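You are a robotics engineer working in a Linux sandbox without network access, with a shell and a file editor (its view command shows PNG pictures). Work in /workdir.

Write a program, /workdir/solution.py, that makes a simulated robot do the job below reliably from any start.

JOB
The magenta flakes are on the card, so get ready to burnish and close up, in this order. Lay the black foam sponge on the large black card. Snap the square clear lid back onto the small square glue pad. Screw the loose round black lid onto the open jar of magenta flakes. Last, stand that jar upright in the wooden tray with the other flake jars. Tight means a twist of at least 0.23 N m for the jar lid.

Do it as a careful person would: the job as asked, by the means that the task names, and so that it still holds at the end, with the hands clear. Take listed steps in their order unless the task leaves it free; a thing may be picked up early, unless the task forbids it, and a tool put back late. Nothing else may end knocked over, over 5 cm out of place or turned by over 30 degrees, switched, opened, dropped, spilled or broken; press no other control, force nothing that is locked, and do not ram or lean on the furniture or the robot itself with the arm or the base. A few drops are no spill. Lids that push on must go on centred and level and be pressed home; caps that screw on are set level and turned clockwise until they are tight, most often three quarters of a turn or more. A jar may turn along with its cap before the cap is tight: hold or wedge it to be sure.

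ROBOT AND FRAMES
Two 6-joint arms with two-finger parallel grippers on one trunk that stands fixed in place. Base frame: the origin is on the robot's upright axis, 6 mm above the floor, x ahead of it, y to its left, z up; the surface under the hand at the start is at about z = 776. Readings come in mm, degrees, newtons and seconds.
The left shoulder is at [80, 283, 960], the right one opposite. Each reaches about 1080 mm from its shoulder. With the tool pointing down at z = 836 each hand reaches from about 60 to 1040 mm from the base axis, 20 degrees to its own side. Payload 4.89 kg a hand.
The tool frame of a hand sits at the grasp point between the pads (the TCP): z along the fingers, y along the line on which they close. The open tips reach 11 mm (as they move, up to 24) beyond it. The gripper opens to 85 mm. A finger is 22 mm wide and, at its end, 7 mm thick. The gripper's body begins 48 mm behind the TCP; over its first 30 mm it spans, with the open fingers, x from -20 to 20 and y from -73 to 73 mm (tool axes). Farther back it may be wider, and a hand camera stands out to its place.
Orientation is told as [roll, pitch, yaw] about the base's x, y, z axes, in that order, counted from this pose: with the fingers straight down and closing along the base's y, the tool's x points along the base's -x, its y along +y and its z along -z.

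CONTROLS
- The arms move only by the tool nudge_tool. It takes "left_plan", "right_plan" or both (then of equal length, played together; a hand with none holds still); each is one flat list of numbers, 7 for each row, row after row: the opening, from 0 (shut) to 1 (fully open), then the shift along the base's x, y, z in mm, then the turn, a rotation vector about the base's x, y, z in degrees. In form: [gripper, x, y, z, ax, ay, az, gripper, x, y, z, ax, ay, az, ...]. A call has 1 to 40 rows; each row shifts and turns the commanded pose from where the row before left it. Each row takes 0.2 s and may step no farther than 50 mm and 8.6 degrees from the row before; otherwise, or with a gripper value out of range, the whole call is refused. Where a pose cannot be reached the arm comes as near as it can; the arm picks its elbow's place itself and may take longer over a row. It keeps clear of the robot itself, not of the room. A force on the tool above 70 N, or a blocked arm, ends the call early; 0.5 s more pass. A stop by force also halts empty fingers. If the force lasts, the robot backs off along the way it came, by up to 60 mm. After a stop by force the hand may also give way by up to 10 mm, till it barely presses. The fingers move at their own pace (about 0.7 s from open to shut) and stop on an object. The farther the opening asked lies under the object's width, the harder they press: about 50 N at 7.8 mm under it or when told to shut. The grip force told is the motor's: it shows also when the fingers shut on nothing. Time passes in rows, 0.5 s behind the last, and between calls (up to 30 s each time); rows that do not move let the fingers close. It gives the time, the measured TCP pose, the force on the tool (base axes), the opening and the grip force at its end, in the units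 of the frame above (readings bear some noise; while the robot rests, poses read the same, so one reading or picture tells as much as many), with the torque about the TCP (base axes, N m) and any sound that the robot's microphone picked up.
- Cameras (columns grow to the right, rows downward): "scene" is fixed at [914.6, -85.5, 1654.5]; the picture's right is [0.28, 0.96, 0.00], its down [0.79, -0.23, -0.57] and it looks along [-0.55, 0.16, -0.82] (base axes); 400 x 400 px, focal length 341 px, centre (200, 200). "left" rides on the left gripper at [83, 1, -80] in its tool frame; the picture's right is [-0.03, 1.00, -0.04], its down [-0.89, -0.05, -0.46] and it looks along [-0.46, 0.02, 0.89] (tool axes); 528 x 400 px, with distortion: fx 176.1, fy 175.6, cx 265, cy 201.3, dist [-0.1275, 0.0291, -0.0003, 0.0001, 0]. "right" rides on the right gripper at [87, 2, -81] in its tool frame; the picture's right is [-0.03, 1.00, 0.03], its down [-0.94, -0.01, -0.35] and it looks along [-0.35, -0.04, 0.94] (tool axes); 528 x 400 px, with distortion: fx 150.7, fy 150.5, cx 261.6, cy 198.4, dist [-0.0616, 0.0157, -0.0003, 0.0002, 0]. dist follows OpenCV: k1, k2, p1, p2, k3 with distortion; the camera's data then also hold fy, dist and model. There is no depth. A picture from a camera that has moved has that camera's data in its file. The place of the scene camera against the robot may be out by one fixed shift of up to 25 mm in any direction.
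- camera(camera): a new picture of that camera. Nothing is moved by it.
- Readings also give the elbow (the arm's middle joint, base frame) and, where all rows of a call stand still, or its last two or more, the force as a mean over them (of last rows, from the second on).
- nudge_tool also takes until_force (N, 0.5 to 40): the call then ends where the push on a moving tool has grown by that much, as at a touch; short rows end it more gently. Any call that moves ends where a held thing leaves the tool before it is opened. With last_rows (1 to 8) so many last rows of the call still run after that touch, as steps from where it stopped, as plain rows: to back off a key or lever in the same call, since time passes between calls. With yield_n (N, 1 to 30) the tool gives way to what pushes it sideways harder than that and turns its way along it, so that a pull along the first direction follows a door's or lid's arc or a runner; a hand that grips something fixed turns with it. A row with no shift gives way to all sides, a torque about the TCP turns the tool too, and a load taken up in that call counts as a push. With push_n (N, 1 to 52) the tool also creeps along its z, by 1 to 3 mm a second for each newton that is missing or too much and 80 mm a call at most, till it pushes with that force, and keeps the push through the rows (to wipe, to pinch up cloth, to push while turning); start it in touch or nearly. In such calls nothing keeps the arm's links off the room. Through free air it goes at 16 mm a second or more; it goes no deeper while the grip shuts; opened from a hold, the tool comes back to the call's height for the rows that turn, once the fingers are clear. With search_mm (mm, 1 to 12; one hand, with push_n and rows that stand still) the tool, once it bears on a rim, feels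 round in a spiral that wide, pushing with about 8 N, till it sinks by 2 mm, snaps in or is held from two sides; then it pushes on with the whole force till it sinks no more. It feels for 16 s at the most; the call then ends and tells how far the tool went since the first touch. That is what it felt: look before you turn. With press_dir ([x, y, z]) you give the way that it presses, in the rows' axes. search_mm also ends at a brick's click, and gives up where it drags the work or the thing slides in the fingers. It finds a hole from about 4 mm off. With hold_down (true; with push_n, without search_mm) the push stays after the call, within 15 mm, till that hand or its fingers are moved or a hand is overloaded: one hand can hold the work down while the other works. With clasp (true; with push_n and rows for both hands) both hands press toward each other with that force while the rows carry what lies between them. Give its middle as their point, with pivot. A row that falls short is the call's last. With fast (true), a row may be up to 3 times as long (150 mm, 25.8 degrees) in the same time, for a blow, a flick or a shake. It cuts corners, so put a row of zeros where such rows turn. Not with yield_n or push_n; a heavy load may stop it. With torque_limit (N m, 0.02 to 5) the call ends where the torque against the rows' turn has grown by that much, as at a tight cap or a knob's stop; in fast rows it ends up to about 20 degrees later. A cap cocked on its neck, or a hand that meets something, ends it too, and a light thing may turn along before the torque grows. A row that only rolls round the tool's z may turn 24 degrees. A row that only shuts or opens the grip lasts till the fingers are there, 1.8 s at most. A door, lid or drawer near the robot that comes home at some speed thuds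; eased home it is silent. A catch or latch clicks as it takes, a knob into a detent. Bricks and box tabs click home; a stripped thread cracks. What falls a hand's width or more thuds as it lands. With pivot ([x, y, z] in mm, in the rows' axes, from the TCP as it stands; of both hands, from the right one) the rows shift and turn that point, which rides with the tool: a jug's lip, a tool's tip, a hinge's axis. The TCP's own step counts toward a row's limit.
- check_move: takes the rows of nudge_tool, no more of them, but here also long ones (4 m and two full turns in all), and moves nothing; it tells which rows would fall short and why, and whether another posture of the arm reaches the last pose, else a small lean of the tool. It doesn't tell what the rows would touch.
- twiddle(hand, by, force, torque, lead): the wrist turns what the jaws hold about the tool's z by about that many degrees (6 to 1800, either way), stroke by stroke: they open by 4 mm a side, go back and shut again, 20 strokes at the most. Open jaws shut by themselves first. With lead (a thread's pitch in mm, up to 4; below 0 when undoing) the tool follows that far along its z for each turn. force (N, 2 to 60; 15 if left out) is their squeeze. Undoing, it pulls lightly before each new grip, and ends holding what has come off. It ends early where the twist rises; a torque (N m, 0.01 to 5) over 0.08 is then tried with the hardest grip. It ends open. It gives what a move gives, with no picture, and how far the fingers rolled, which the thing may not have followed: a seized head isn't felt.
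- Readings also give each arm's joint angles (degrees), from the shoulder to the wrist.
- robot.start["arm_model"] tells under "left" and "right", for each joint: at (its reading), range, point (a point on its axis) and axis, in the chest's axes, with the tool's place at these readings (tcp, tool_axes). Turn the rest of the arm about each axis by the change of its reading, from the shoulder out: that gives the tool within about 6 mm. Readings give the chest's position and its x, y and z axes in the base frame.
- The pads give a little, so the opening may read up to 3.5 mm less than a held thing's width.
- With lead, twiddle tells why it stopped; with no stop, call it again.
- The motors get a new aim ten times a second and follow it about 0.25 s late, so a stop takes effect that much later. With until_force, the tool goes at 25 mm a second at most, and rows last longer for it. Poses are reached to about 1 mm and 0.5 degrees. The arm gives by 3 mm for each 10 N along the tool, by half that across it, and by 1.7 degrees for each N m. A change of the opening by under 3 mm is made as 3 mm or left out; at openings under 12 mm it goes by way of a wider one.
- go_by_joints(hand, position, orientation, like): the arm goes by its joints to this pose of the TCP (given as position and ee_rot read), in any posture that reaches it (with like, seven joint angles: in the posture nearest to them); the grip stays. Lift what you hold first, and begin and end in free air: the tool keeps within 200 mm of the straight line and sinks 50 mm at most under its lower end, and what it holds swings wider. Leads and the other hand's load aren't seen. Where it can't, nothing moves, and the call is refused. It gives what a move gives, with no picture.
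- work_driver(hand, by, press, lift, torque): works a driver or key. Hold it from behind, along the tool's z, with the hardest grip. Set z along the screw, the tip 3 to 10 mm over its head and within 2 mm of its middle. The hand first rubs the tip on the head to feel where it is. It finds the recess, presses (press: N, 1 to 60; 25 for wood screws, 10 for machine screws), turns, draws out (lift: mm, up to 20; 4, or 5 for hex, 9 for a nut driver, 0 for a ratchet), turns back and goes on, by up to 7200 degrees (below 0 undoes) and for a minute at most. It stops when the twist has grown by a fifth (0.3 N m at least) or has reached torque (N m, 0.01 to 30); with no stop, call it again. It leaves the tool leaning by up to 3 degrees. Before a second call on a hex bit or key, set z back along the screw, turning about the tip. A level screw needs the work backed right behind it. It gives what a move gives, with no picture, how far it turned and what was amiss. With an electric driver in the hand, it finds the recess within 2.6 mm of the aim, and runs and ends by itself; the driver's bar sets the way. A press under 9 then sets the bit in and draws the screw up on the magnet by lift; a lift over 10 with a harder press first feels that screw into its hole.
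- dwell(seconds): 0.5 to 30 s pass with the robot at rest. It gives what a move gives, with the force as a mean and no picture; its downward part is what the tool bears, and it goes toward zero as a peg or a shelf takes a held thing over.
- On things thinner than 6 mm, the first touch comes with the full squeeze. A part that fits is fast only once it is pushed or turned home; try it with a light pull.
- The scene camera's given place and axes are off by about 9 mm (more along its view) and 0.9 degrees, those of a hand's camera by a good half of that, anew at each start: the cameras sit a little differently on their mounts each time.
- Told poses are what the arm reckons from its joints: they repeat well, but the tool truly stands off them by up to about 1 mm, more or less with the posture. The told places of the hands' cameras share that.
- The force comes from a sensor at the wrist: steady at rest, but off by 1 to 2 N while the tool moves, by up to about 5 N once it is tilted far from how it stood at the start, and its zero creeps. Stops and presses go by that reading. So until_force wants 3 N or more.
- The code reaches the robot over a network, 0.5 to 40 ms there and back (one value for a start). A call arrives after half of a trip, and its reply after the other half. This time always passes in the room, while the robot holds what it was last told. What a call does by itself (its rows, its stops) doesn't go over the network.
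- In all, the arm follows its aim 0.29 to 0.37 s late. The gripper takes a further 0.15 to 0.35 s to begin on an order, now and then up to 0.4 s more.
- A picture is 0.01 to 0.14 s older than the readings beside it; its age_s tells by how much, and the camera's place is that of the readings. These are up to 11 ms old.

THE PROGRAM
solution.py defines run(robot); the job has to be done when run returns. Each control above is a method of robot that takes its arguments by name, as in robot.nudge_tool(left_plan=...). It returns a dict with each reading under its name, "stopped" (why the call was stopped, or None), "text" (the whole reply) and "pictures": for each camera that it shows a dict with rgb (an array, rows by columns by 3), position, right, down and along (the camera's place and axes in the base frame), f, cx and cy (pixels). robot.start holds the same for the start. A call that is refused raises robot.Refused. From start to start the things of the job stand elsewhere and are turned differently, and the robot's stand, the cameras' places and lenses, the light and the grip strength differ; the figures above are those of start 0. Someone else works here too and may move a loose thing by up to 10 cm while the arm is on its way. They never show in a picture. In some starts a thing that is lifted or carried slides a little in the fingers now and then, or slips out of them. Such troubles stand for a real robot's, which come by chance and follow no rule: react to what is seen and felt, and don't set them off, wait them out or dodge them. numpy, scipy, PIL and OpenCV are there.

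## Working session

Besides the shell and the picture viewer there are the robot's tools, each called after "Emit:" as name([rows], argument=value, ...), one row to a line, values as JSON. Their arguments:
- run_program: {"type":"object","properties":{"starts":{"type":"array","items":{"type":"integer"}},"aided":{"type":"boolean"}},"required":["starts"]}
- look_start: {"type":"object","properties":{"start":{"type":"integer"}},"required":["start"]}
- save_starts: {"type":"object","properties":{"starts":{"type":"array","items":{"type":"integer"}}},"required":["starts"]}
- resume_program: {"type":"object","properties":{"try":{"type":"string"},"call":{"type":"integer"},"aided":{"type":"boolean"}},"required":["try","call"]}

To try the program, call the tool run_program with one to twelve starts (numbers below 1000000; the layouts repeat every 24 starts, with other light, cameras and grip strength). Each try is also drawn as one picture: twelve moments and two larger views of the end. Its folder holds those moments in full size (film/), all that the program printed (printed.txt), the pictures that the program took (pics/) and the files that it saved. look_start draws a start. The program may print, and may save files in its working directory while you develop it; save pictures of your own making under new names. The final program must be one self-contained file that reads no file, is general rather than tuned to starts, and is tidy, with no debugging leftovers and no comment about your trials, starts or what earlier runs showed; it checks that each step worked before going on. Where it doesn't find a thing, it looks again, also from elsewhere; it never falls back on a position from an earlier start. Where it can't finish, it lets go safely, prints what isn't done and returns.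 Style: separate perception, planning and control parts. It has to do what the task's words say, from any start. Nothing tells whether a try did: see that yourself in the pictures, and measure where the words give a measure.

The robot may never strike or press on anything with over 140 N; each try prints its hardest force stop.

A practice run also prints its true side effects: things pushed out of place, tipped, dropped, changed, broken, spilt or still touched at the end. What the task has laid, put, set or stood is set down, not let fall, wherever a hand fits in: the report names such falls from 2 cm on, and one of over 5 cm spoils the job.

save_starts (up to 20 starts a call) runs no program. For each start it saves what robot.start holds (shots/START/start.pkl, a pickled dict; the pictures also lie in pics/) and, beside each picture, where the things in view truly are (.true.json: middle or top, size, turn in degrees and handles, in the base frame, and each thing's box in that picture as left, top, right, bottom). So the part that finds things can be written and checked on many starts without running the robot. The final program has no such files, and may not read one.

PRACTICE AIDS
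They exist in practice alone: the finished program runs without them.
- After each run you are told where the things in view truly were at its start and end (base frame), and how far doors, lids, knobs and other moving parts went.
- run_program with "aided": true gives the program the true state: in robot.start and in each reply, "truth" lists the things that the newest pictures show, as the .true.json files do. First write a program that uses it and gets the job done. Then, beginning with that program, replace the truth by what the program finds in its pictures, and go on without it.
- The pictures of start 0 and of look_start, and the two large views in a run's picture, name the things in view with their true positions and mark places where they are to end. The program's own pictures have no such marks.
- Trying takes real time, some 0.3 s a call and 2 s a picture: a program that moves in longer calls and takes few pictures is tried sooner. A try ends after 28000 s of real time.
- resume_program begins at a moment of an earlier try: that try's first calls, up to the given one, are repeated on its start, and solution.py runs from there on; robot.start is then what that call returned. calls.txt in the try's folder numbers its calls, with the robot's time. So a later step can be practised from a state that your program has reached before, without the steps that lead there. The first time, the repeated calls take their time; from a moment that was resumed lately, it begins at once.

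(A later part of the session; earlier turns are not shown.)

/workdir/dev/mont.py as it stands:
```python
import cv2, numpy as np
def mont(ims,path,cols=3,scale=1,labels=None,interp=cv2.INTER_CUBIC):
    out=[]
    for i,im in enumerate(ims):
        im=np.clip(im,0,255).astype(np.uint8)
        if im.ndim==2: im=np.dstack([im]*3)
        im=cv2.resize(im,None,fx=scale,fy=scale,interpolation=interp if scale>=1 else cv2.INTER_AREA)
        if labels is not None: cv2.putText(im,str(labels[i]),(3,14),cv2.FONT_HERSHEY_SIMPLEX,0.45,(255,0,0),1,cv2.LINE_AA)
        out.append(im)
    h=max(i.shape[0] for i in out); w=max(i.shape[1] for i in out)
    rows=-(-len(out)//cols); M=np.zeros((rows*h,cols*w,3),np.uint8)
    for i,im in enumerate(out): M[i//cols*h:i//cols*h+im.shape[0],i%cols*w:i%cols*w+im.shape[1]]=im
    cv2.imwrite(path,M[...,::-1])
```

```bash
cd /workdir; cat src/50_job.py
```

```text
# ======================================================================================
# The job
# ======================================================================================

TRIES = 6
CLEAR_HEIGHT = 75.0
LOOK_HEIGHTS = {SPONGE: 120.0, TRAY: 160.0}
SPONGE_FOOT = 4.0
TRAY_FLOOR = 4.0
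TIGHT = 0.42


class Worker:
    """The two arms at the bench: moving about, looking, gripping and setting down."""

    def __init__(self, robot):
        self.link = Link(robot)
        self.left, self.right = self.arms = Arm(self.link, "left"), Arm(self.link, "right")
        self.bench = Bench()
        self.survey_views, self.surveys = [], 0

    def arm_for(self, kind):
        return self.right if kind in (GLUE_PAD, PAD_LID, SHUT_PAD) else self.left

    # ---- Moving about -----------------------------------------------------------------

    def route(self, start, goal):
        """Up, across and down."""
        far = distance(start.position, goal.position) > 250
        level = max(goal.z, self.bench.table + (140 if far else CLEAR_HEIGHT))
        return [start.at(max(start.z, level)), goal.at(level), goal]

    def travel(self, arm, goal, within=2.0):
        for pose in self.route(arm.pose, goal):
            arm.move(pose, within=within if pose is goal else 2.0)

    def rise(self, arm):
        arm.move(arm.pose.at(max(arm.pose.z, self.bench.table + CLEAR_HEIGHT)), STEADY)

    def rest(self, arm):
        self.travel(arm, arm.reach.rest_pose())

    def make_way_for(self, arm):
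        self.rest(self.right if arm is self.left else self.left)

    def touch(self, arm, pose, height):
        """Come down slowly from this height over the table. Returns the height of what the fingertips meet."""
        self.travel(arm, pose.at(self.bench.table + height).by_tips(arm.opening), within=0.5)
        if not arm.feel(-(height + 25) * UP):
            raise Trouble("the fingers met nothing")
        return arm.lowest - self.bench.table

    # ---- Looking ----------------------------------------------------------------------

    def views_from(self, arm, poses):
        self.rise(arm)
        arm.open_to(FULL_OPENING)
        views = []
        for pose in poses:
            self.travel(arm, pose)
            views.append(arm.look())
        return views

    def survey(self):
        """Look over the whole bench from above, and find the card on it."""
        self.survey_views = []
        for arm in self.arms:
            self.make_way_for(arm)
            views = self.views_from(arm, arm.reach.survey_poses(self.surveys))
            arm.sample_view, arm.camera.white = views[0], white_level(views, self.bench.table)
            self.survey_views += views
        self.surveys += 1
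        self.note_from_survey(CARD)

    def note_from_survey(self, kind):
        found = self.candidates(self.survey_views, kind, BENCH_CENTRE, BENCH_HALF)
        if found:
            self.bench.note(found[0])

    def candidates(self, views, kind, centre, half):
        """Places that are worth a closer look: in reach, and not taken up by other things."""
        if kind.clear:
            found = faint_spots(views, centre, half, self.bench.table, count=8)
        else:
            found = search(views, kind, centre, half, self.bench.table, count=8)
        others = [] if kind is CARD else self.bench.others(kind, *([TRAY, JAR_LID] if kind is SHUT_JAR else []))
        return [thing for thing in found if thing.score > 0.35 and self.arm_for(kind).reach.covers(thing.place)
                and all(other.gap(thing.place) > min(kind.width / 3, 12) for other in others)][:4]

    def get_bearings(self):
        """Feel the table's height, calibrate the hands' cameras on the mat and map the bench."""
        bench = self.bench
        self.survey()
        if CARD not in bench.things:
            raise Trouble("the black card is not in sight")
        heights = [self.calibrate_camera(arm) for arm in reversed(self.arms)]
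        bench.table = float(np.mean(heights)) - CARD.height
        for kind in (CARD, TRAY, JAR_LID, OPEN_JAR, GLUE_PAD, SPONGE, PAD_LID):
            self.note_from_survey(kind)
        bench.bare, bench.clutter = map_surface(self.survey_views, BENCH_CENTRE, BENCH_HALF, bench.table,
                                                bench.things.values())
        if len(bench.bare) == 0:
            raise Trouble("no bare table is in sight")

    def calibrate_camera(self, arm):
        """Touch the card, and look at that place from several sides. Returns the card's level."""
        place = arm.reach.calibration_place(self.bench.things[CARD])
        self.make_way_for(arm)
        arm.open_to(20)
        level = self.bench.table + self.touch(arm, Pose(at_height(place, 0), arm.reach.heading(place)), 45)
        arm.camera.mount = np.zeros(6)
        views = self.views_from(arm, arm.reach.calibration_poses(place, level))
        if calibrate(arm.camera, views, place, level) < 0.35:
            raise Trouble(f"the {arm.name} camera's views of the mat do not agree")
        return level

    def views_down_on(self, arm, thing, turns, height):
        """Look down on a place at several yaws, all swung round as far as the arm needs. Empty if out of reach."""
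        self.make_way_for(arm)
        table = self.bench.table
        for swing in (0, 30, -30, 60, -60):
            yaws = arm.reach.outward(thing.place) + swing * arm.reach.side + np.array(turns)
            poses = [arm.reach.within(look_down_pose(arm.sample_view, thing, table, yaw, table + height))
                     for yaw in (yaws if arm.pose.yaw < yaws.mean() else yaws[::-1])]
            if arm.can_follow(self.route(arm.pose, poses[0]) + poses[1:]):
                return self.views_from(arm, poses)
        return []

    def guesses(self, arm, kind):
        """Where a thing may be: where it last was, then near there, then anywhere on the bench."""
        last = self.bench.things.pop(kind, None)
        if last:
            yield last
            views = self.views_down_on(arm, last, (-120, 0, 120), 160)
            yield from self.candidates(views, kind, last.place, 170)[:2] if views else []
        self.survey()
        yield from self.candidates(self.survey_views, kind, BENCH_CENTRE, BENCH_HALF)

    def locate(self, kind):
        """Measure a thing from straight above at two opposite yaws, so that the camera's errors cancel."""
        arm = self.arm_for(kind)
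        for guess in self.guesses(arm, kind):
            for _ in range(3):
                views = self.views_down_on(arm, guess, (-90, 90), LOOK_HEIGHTS.get(kind, CLEAR_HEIGHT))
                found = views and search(views, kind, guess.place, 35, self.bench.table, count=1)
                if not found or found[0].score < 0.6 * kind.sure:
                    break
                centred, guess = distance(found[0].place, guess.place) < 13, found[0]
                if centred:
                    thing = fit(views, guess, self.bench.table)
                    if thing.score < kind.sure or not thing.true_to_size:
                        break
                    self.bench.note(thing)
                    return thing, views
        raise Trouble(f"the {kind.name} is not to be found")

    # ---- Gripping, carrying and setting down ------------------------------------------

    def grip_pose(self, thing):
        arm = self.arm_for(thing.kind)
        yaws = arm.reach.yaws(thing.place, thing.yaw, 15 if thing.kind.round else thing.kind.period)
        for yaw in roomiest_first(yaws, thing.place, thing.size[1] + 14,
                                  lambda fingers: self.bench.room(fingers, thing.kind)):
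            pose = Pose(at_height(thing.place, self.bench.table + 20), yaw)
            if arm.can_follow(self.route(arm.pose, pose)):
                return pose
        raise Trouble(f"the {thing.kind.name} is out of reach")

    def pick(self, thing, pose, tip_height, squeeze_by=FULL_OPENING):
        """Feel for the surface beside a thing, then grip it with the fingertips so far above that."""
        arm, width = self.arm_for(thing.kind), thing.size[1]
        arm.open_to(width + 14)
        surface = self.touch(arm, pose, CARRY_HEIGHT)
        if abs(surface - 1.5) > 5:
            raise Trouble(f"the fingers did not come down beside the {thing.kind.name}")
        arm.move(pose.at(self.bench.table + surface + tip_height).by_tips(width), within=0.5)
        arm.open_to(width - squeeze_by)
        if abs(arm.opening - width) > 1.6:
            raise Trouble(f"the fingers do not lie flat on the {thing.kind.name}")
        arm.take(thing.kind, self.bench.table + surface)

    def pick_askew(self, thing):
        """Grip a thing that leans on another one, by the two sides that still stand upright."""
        arm, width = self.arm_for(thing.kind), thing.kind.width
        self.rise(arm)
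        arm.open_to(width + 24)
        surface = self.touch(arm, self.grip_pose(thing), 55)
        arm.move(arm.pose.shifted(max(12 - surface, 4) * UP), within=0.5)
        arm.open_to(width - 8)
        if not arm.pinches():
            raise Trouble(f"the fingers missed the {thing.kind.name}")
        arm.take(thing.kind, self.bench.table)

    def carry(self, arm, goal):
        """Carry what is held, low over the bench, to above the goal."""
        goal = goal.by_tips(arm.opening)
        bend, level = self.bench.way(arm.reach, arm.pose.position, goal.position, arm.load.kind)
        level += arm.load.drop
        arm.move(arm.pose.at(level), STEADY)
        arm.move(replace(arm.pose.toward(goal, 0.5), position=at_height(bend, level)), STEADY, within=4.0)
        arm.move(goal.at(level), STEADY, within=0.5)

    def lower_load(self, arm):
        """Lower what is held until it touches. Returns how far its foot then is over the table."""
        if not arm.feel((self.bench.table - 8 - min(arm.foot, arm.lowest)) * UP):
            raise Trouble(f"the {arm.load.kind.name} found nothing to stand on")
        return arm.foot - self.bench.table

    def release(self, arm, gap=10.0):
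        """Note where the held thing now is, open the fingers and draw them straight up."""
        if arm.load:
            self.bench.note(Thing(arm.load.kind, arm.tips[:2], arm.pose.yaw))
        arm.let_go(gap)
        self.rise(arm)

    def put_aside(self, arm):
        """Set what is held down on the bare table."""
        place = self.bench.free_place(arm.tips, arm.load.kind)
        self.carry(arm, replace(arm.load.grip, position=at_height(place, 0)))
        self.lower_load(arm)
        self.release(arm)

    def retrieve(self, arm):
        """See where a thing has fallen; if it may lean on another one, set it flat on the bare table."""
        bench, kind = self.bench, arm.load.kind
        lost = Thing(kind, arm.tips[:2], arm.pose.yaw)
        arm.let_go()
        fallen = spot_near(self.views_down_on(arm, lost, (-90, 90), 90), lost, bench.table)
        bench.note(fallen or lost)
        if fallen and kind in bench.things and kind is not SPONGE and bench.room(fallen.place, kind) < kind.radius:
            self.pick_askew(fallen)
            self.put_aside(arm)


class Job(Worker):
    """The left hand does the sponge and the jar; the right hand does the glue pad and steadies the jar."""

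    def __init__(self, robot):
        super().__init__(robot)
        self.jar_tight = False

    def run(self):
        steps = [("look over the bench", self.get_bearings),
                 ("lay the sponge on the card", self.lay_sponge),
                 ("snap the clear lid onto the glue pad", self.snap_pad_lid),
                 ("screw the black lid onto the jar", self.screw_jar_lid),
                 ("stand the jar in the tray", self.stand_jar_in_tray)]
        while steps and self.attempt(*steps[0]):
            steps.pop(0)
        for arm in self.arms:
            with suppress(Trouble):
                self.rest(arm)
        print("Not done: " + "; ".join(title for title, _ in steps) if steps else "The job is done.")

    def attempt(self, title, step):
        for _ in range(TRIES):
            try:
                step()
                print(f"Done: {title}.")
                return True
            except Trouble as trouble:
                print(f"Trouble while trying to {title}: {trouble}.")
            with suppress(Trouble):
                self.withdraw_holder()
            for arm in self.arms:
                self.free_hand(arm)
        return False

    def free_hand(self, arm):
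        """Set down what the hand holds, look after what it has lost, and lift it clear."""
        for _ in range(3):
            with suppress(Trouble):
                if arm.holds() and arm.load.kind is SPONGE:
                    self.put_sponge_on_card()
                elif arm.holds():
                    self.put_aside(arm)
                elif arm.load:
                    self.retrieve(arm)
        with suppress(Trouble):
            if arm.holds():
                self.lower_load(arm)
        with suppress(Trouble):
            if arm.load or arm.pinches():
                self.release(arm)
            self.rise(arm)

    # ---- The sponge -------------------------------------------------------------------

    def lay_sponge(self):
        table = self.bench.table
        sponge, views = self.locate(SPONGE)
        if lies_on_card(views, sponge, table):
            return
        self.pick_sponge(sponge)
        self.put_sponge_on_card()
        views = self.views_down_on(self.left, self.bench.things[SPONGE], (-90, 90), LOOK_HEIGHTS[SPONGE])
        sponge = spot_near(views, self.bench.things[SPONGE], table)
        if not sponge or not lies_on_card(views, sponge, table):
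            self.survey()
            raise Trouble("the sponge is not seen on the card")

    def pick_sponge(self, sponge):
        """Go down round the sponge as far as its pocket allows, and pinch it lightly."""
        arm = self.left
        yaw = arm.reach.yaws(sponge.place, sponge.yaw, SPONGE.period)[0]
        arm.open_to(34)
        if self.touch(arm, arm.reach.leaned(Pose(at_height(sponge.place, 0), yaw)), 45) > SPONGE.height - 4:
            raise Trouble("the fingers did not come down beside the sponge")
        arm.move(arm.pose.shifted(1.5 * UP), within=0.5)
        arm.open_to(9)
        if not 0.7 < arm.squeeze < 15:
            raise Trouble("the fingers missed the sponge")
        arm.take(SPONGE, min(self.bench.table + SPONGE_FOOT, arm.lowest - 1.5))

    def put_sponge_on_card(self):
        arm = self.left
        self.carry(arm, replace(arm.pose, position=at_height(self.bench.things[CARD].place, 0)))
        arm.feel((self.bench.table + CARD.height + 1 - arm.foot) * UP, force=3.0, pace=4.0)
        self.release(arm, gap=25)

    # ---- Both lids --------------------------------------------------------------------

    def cover(self, closure):
        """See to it that a lid sits level in its place; the fingertips end resting on it. Returns the whole."""
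        arm = self.arm_for(closure.lid)
        expected, other = sorted((closure.base, closure.whole), key=lambda kind: kind not in self.bench.things)
        try:
            whole, _ = self.locate(expected)
        except Trouble:
            whole, _ = self.locate(other)
        if whole.kind is closure.base:
            self.set_lid_on(closure, whole)
            whole, _ = self.locate(closure.whole)
        pose = self.grip_pose(whole)
        arm.open_to(closure.touch_opening)
        excess = self.touch(arm, pose, closure.top + 20) - closure.top
        if excess < -3:
            self.bench.rename(closure.whole, closure.base)
            raise Trouble(f"the {closure.lid.name} is not on the {closure.base.name}")
        if excess > 4.5:
            self.take_lid_off(closure)
            raise Trouble(f"the {closure.lid.name} sits askew")
        return whole

    def set_lid_on(self, closure, base):
        arm = self.arm_for(closure.lid)
        lid, _ = self.locate(closure.lid)
        self.pick(lid, self.grip_pose(lid), closure.tip_height, closure.squeeze_by)
        self.carry(arm, self.grip_pose(base))
        if self.lower_load(arm) > closure.seat + 3:
            arm.feel_round()
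        if not -6.2 < arm.foot - self.bench.table - closure.seat < 3:
            raise Trouble(f"the {closure.lid.name} did not settle on the {closure.base.name}")
        self.release(arm)

    def take_lid_off(self, closure):
        self.pick_askew(replace(self.bench.things[closure.whole], kind=closure.lid))
        self.bench.rename(closure.whole, closure.base)

    # ---- The glue pad -----------------------------------------------------------------

    def snap_pad_lid(self):
        """Press on the lid's middle with shut fingers until it has been heard to snap."""
        arm = self.right
        self.cover(PAD_CLOSURE)
        for force in (38, 52, 60):
            arm.press(force)
            if "snap" in self.link.heard:
                break
        arm.ease_off()
        self.rise(arm)
        if "snap" not in self.link.heard:
            self.take_lid_off(PAD_CLOSURE)
            raise Trouble("the lid did not snap on")

    # ---- The jar ----------------------------------------------------------------------

    def screw_jar_lid(self):
        arm = self.left
        jar = self.cover(JAR_CLOSURE)
        self.rise(arm)
        if self.jar_tight:
            return
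        wound_back = Pose(at_height(jar.place, 0), arm.reach.heading(jar.place) + 110)
        self.pick(jar, wound_back, JAR_CLOSURE.seat + 2)
        self.run_down(220)
        arm.regrip(wound_back.at(arm.pose.z))
        self.run_down(150)
        arm.take(SHUT_JAR, arm.load.grip.z - arm.load.drop)
        self.tighten()
        self.put_aside(arm)

    def run_down(self, angle):
        """Turn the lid clockwise; the push keeps the jar from turning along."""
        arm = self.left
        arm.press(25)
        arm.go(arm.pose.rolled(-angle), turn_pace=20, push_n=25, torque_limit=0.25)
        arm.ease_off()

    def tighten(self):
        """Hold the jar with the other hand and turn the lid until the twist is well over what is asked."""
        arm, holder = self.left, self.right
        place = self.bench.free_place((480, 0), SHUT_JAR)
        on_lid, on_jar = twist_poses(place, self.bench.table, arm.load.drop)
        self.carry(arm, Pose(at_height(place, 0), on_lid.yaw))
        upright = arm.pose
        holder.open_to(62)
        holder.move(on_jar.shifted(60 * UP - 130 * on_jar.axes[:, 2]))
        arm.move(on_lid, STEADY, within=0.8)
        holder.move(on_jar.shifted(-55 * on_jar.axes[:, 2]), within=0.8)
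        if holder.feel(55 * on_jar.axes[:, 2], force=6.0, pace=5.0):
            raise Trouble("the other hand ran against the jar")
        slack = arm.twist
        holder.open_to(0)
        if not 0.8 < holder.opening / arm.load.width < 0.96:
            raise Trouble("the other hand did not get hold of the jar under its lid")
        print(f"The jar's lid is turned to {self.turn_tight(slack):.2f} N m.")
        self.jar_tight = True
        self.withdraw_holder()
        arm.move(replace(upright, yaw=arm.pose.yaw), STEADY)

    def turn_tight(self, slack):
        """Turn in steps that are short once the lid resists. Returns the twist that was reached."""
        arm = self.left
        start, angle, step = arm.pose, 0.0, 1.0
        for _ in range(80):
            angle += step
            arm.go(start.rolled(-angle))
            twist = arm.twist - slack
            if twist > TIGHT:
                return twist
            step = 1.5 if twist > 0.12 else min(2 * step, 10)
            if angle > 90:
                arm.regrip(start)
                angle, step = 0.0, 1.0
        raise Trouble("the lid does not get tight")

    def withdraw_holder(self):
        holder = self.right
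        if np.linalg.norm(holder.pose.lean) < 50:
            return
        holder.open_to(62)
        holder.move(holder.pose.shifted(-60 * holder.pose.axes[:, 2]), STEADY)
        holder.move(holder.pose.shifted(60 * UP - 70 * holder.pose.axes[:, 2]))
        holder.move(holder.reach.rest_pose())

    def stand_jar_in_tray(self):
        arm, table = self.left, self.bench.table
        tray, views = self.locate(TRAY)
        if holds_shut_jar(views, tray, table):
            return
        goal, room = tray_pose(arm.reach, tray, tray_contents(views, tray, table), table)
        if room < SHUT_JAR.radius:
            raise Trouble("there is no room in the tray")
        jar, _ = self.locate(SHUT_JAR)
        self.pick(jar, replace(goal, position=at_height(jar.place, 0)), JAR_CLOSURE.seat + 1)
        self.carry(arm, goal)
        if self.lower_load(arm) > TRAY_FLOOR + 8:
            raise Trouble("the jar met something on its way into the tray")
        self.release(arm)
        tray, views = self.locate(TRAY)
        if not holds_shut_jar(views, tray, table):
            raise Trouble("the jar is not seen in the tray")


def run(robot):
    Job(robot).run()
```

```bash
cd /workdir; cat dev/hook.py dev/slip.py dev/data.py dev/sub.py; ls runs | tail -30
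```

```text
# ---------------- DEV HOOK ----------------
import pickle, traceback, builtins, time as _time
np.set_printoptions(precision=1, suppress=True, linewidth=200)
_LOG=[]; _JOB=[None]; _OUT=[]
_NAMES={'black card':'large black card','wooden tray':'wooden jar tray','sponge':'burnishing sponge','glue pad':'mini stamp pad','clear lid':'pad lid','black lid':'jar lid','open jar':'magenta flake jar','covered glue pad':'mini stamp pad','shut jar':'magenta flake jar'}
def _t(): return _JOB[0].link.reading['time']
def _p(*a): _OUT.append('%6.1f '%_t()+' '.join(map(str,a)))
def print(*a):
    _p('>>>',*a)
    if not a[0].startswith('Done'): builtins.print('%.0f'%_t(),*a)
def _truth(name,near):
    T=[t for t in _JOB[0].link.reading.get('truth',[]) if t['name']==_NAMES.get(name,'magenta flake jar')]
    if not T: return ''
    t=min(T,key=lambda t:distance(t.get('centre',t.get('top')),near))
    return 'TRUE %s y%s t%s %s'%(t.get('centre',t.get('top')),t.get('yaw'),t.get('tilt'),t.get('foot_top_z',''))
def _f(x):
    if isinstance(x,Thing): return '<%s %s y%.1f s%.3f q%.2f>'%(x.kind.name,x.place,x.yaw,x.scale,x.score)
    if isinstance(x,(Kind,Arm)): return x.name
    if isinstance(x,View): return 'v'
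    if isinstance(x,Pose): return 'P(%s %.1f %s)'%(x.position,x.yaw,x.lean[:2])
    if isinstance(x,(list,tuple)): return '['+','.join(_f(i) for i in x)+']' if not(x and isinstance(x[0],View)) else 'V%d'%len(x)
    if isinstance(x,float): return '%.2f'%x
    if isinstance(x,(Job,Reach,Bench)): return ''
    if isinstance(x,np.ndarray) and x.size>6: return 'A%d'%len(x)
    return str(x)[:110]
def _wrap(owner,name,extra=None):
    f=getattr(owner,name) if owner else globals()[name]
    def g(*a,**k):
        r=f(*a,**k); _p(name,' '.join(_f(i) for i in a),'->',_f(r),extra(r,*a) if extra else ''); return r
    if owner: setattr(owner,name,g)
    else: globals()[name]=g
_look=Arm.look
def _look2(self):
    v=_look(self); w=copy(v); w.rgb=v.rgb.astype(np.uint8)
    _LOG.append(dict(arm=self.name,t=_t(),view={k:(x if k not in('camera','pose') else dict(x.__dict__)) for k,x in w.__dict__.items()},truth=self.link.reading.get('truth'),by=[f.name for f in traceback.extract_stack()[-7:-1]])); return v
Arm.look=_look2
def _st(r,a,*_): return '| %s F%s tw%.2f w%.1f sq%.1f %s'%(_f(a.pose),a._read('contact_force'),a.twist,a.opening,a.squeeze,a.link.reading.get('heard',''))
_play=Arm._play
def _play2(self,rows,**o):
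    try: r=_play(self,rows,**o)
    except Trouble: _p('LOST',self.link.reading['stopped'],_st(0,self),_truth(self.load.kind.name,self.pose.position) if self.load else ''); raise
    if o or r or self.load or self.link.reading.get('heard'): _p('  play',self.name,len(rows),o,(r or '')[:200 if not o else 18],_st(r,self),_truth(self.load.kind.name,self.pose.position) if self.load else '')
    return r
Arm._play=_play2
_move=Arm.move
def _move2(self,goal,*a,**k):
    try: return _move(self,goal,*a,**k)
    except Trouble: _p('MOVE FAIL',self.name,_f(goal),_st(0,self),self.link.reading[self.name+'_joint angles']); raise
Arm.move=_move2
_call=Link.call
def _call2(self,c,**k):
    r=_call(self,c,**k)
    if c=='check_move' and 'every row' not in r['text']: _p('CHECK',r['text'][:200])
    return r
Link.call=_call2
_wrap(Worker,'locate',lambda r,*a:_truth(r[0].kind.name,r[0].place))
_wrap(Bench,'way')
_wrap(Arm,'take',lambda r,a,*_:_st(r,a)+' '+_truth(a.load.kind.name,a.pose.position))
for _n in('lower_load','touch','candidates'): _wrap(Worker,_n)
for _n in('lies_on_card','calibrate','spot_near','holds_shut_jar','tray_pose'): _wrap(None,_n)
_search=search
def search(*a,**k):
    r=_search(*a,**k)
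    if k.get('count')==1: _p('search',_f(a[0]),a[2],'->',_f(r))
    return r
def _main(job): job.run()
def run(robot):
    job=_JOB[0]=Job(robot); t0=_time.time()
    try: _main(job)
    finally:
        b=job.bench
        _p('table %.1f'%b.table,'pictures',len(_LOG),'real %.0f'%(_time.time()-t0))
        open('debug.txt','w').write('\n'.join(_OUT)+'\n')
        pickle.dump(dict(log=_LOG,table=b.table,bare=b.bare,clutter=b.clutter,cams={a.name:a.camera.__dict__ for a in job.arms}),open('log.pkl','wb'))

# ---------------- DEV: injected drops ----------------
_carry=Worker.carry; _DONE=set(); _RNG=[None]
_PLAN={'lay_sponge':(20,320),'snap_pad_lid':(0,32),'set_lid_on':(0,38),'stand_jar_in_tray':(20,70)}
def _carry2(self,arm,goal):
    if _RNG[0] is None: _RNG[0]=np.random.default_rng(int(abs(self.bench.table)*1e4))
    names=[f.name for f in traceback.extract_stack()]
    key=next((k for k in _PLAN if k in names),None)
    if key is None or key in _DONE: return _carry(self,arm,goal)
    _DONE.add(key); d=_RNG[0].uniform(*_PLAN[key])
    g=goal.by_tips(arm.opening)
    bend,level=self.bench.way(arm.reach,arm.pose.position,g.position,arm.load.kind); level+=arm.load.drop
    u=at_height(bend-g.position[:2],0); u/=np.linalg.norm(u)
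    arm.move(arm.pose.at(level),STEADY); arm.move(g.at(level).shifted(d*u),STEADY)
    load,asked=arm.load,arm.asked_opening
    arm.let_go(14); arm.go(arm.pose.shifted(-min(d,10)*u+15*UP))
    _p('INJECT',load.kind.name,'%.0f'%d,_truth(load.kind.name,arm.pose.position))
    arm.load=load; arm.open_to(asked)
Worker.carry=_carry2
import sys,glob,pickle,os,time
sys.path.insert(0,'/workdir/dev')
from mont import mont
import numpy as np
np.set_printoptions(precision=2,suppress=True,linewidth=170)
src=''.join(open(f).read() for f in sorted(glob.glob('/workdir/src/*.py')))
open('/workdir/dev/sol.py','w').write(src)
from sol import *
import sol
RUNS={int(d.split('start')[1]):d for d in sorted(glob.glob('/workdir/runs/009_*')+glob.glob('/workdir/runs/010_*'))}
def load(s): return pickle.load(open(RUNS[s]+'/log.pkl','rb'))
def truth(L,upto=None):
    T={}
    z=[t for e in L for t in e['truth'] if t['name']=='mini stamp pad'][0]['foot_top_z'][0]
    for i,e in enumerate(L):
        for t in e['truth']:
            n=t['name']
            if n=='wooden jar tray': t=dict(t,centre=t.get('top',t.get('centre'))); n='tray'
            if 'centre' not in t: continue
            if n=='jar lid' and t['foot_top_z'][0]>z+8: continue
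            if upto is None or i<=upto or n not in T: T[n]=t
    T['z']=z
    return T
CAL=pickle.load(open('/workdir/dev/cal.pkl','rb'))
NAMES={'large black card':CARD,'tray':TRAY,'burnishing sponge':SPONGE,'mini stamp pad':GLUE_PAD,'pad lid':PAD_LID,'jar lid':JAR_LID,'magenta flake jar':OPEN_JAR}
def prep(s):
    L=load(s)
    for e in L: e['truth']=e['state']['truth']
    z=truth(L)['z']; cams={h:Camera(np.array(CAL[s,h][0])) for h in('left','right')}
    for e in L:
        h=e['cam']; st=e['state']
        if h!='scene':
            turn=Rotation.from_euler('xyz',st[h+'_ee_rot'],degrees=True).as_matrix()
            sw=np.cross(UP,turn[:,2]); si=np.linalg.norm(sw)+1e-12; lean=sw/si*np.degrees(np.arctan2(si,turn[2,2]))
            e['view']=View(e['pic'],cams[h],Pose(np.array(st[h+'_position']),bearing(turned(lean,-1)@turn[:,0]),lean),st[h+'_width'])
    for h in cams: cams[h].white=white_level([e['view'] for e in L if e['cam']==h and e['tag']=='survey'],z)
    return L,z
def prep2(d):
    D=pickle.load(open('/workdir/runs/%s/log.pkl'%d,'rb')); cams={h:Camera(**c) for h,c in D['cams'].items()}
    for e in D['log']:
        v=View.__new__(View); v.__dict__.update(e['view']); v.rgb=v.rgb.astype(np.float32); v.camera=cams[e['arm']]; v.pose=Pose(**v.pose); e['view']=v
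        e['truth']=e['truth'] or []
    return D['log'],D['table'],D
def topimg(V,c,half,z,step): return blend(V,c,half,z,step,lambda c:c)[0]*200
def sub(p,pairs):
    p='/workdir/'+p
    s=open(p).read()
    for a,b in pairs:
        assert s.count(a)==1,(p,a,s.count(a))
        s=s.replace(a,b)
    open(p,'w').write(s)
018_start0
018_start1
018_start15
018_start16
018_start2
018_start3
018_start4
018_start6
019_start4
020_start15
021_start10
021_start11
021_start12
021_start13
021_start14
021_start17
021_start18
021_start19
021_start3
021_start5
021_start8
021_start9
022_start24
022_start25
022_start26
022_start28
022_start30
022_start31
022_start37
022_start39
```

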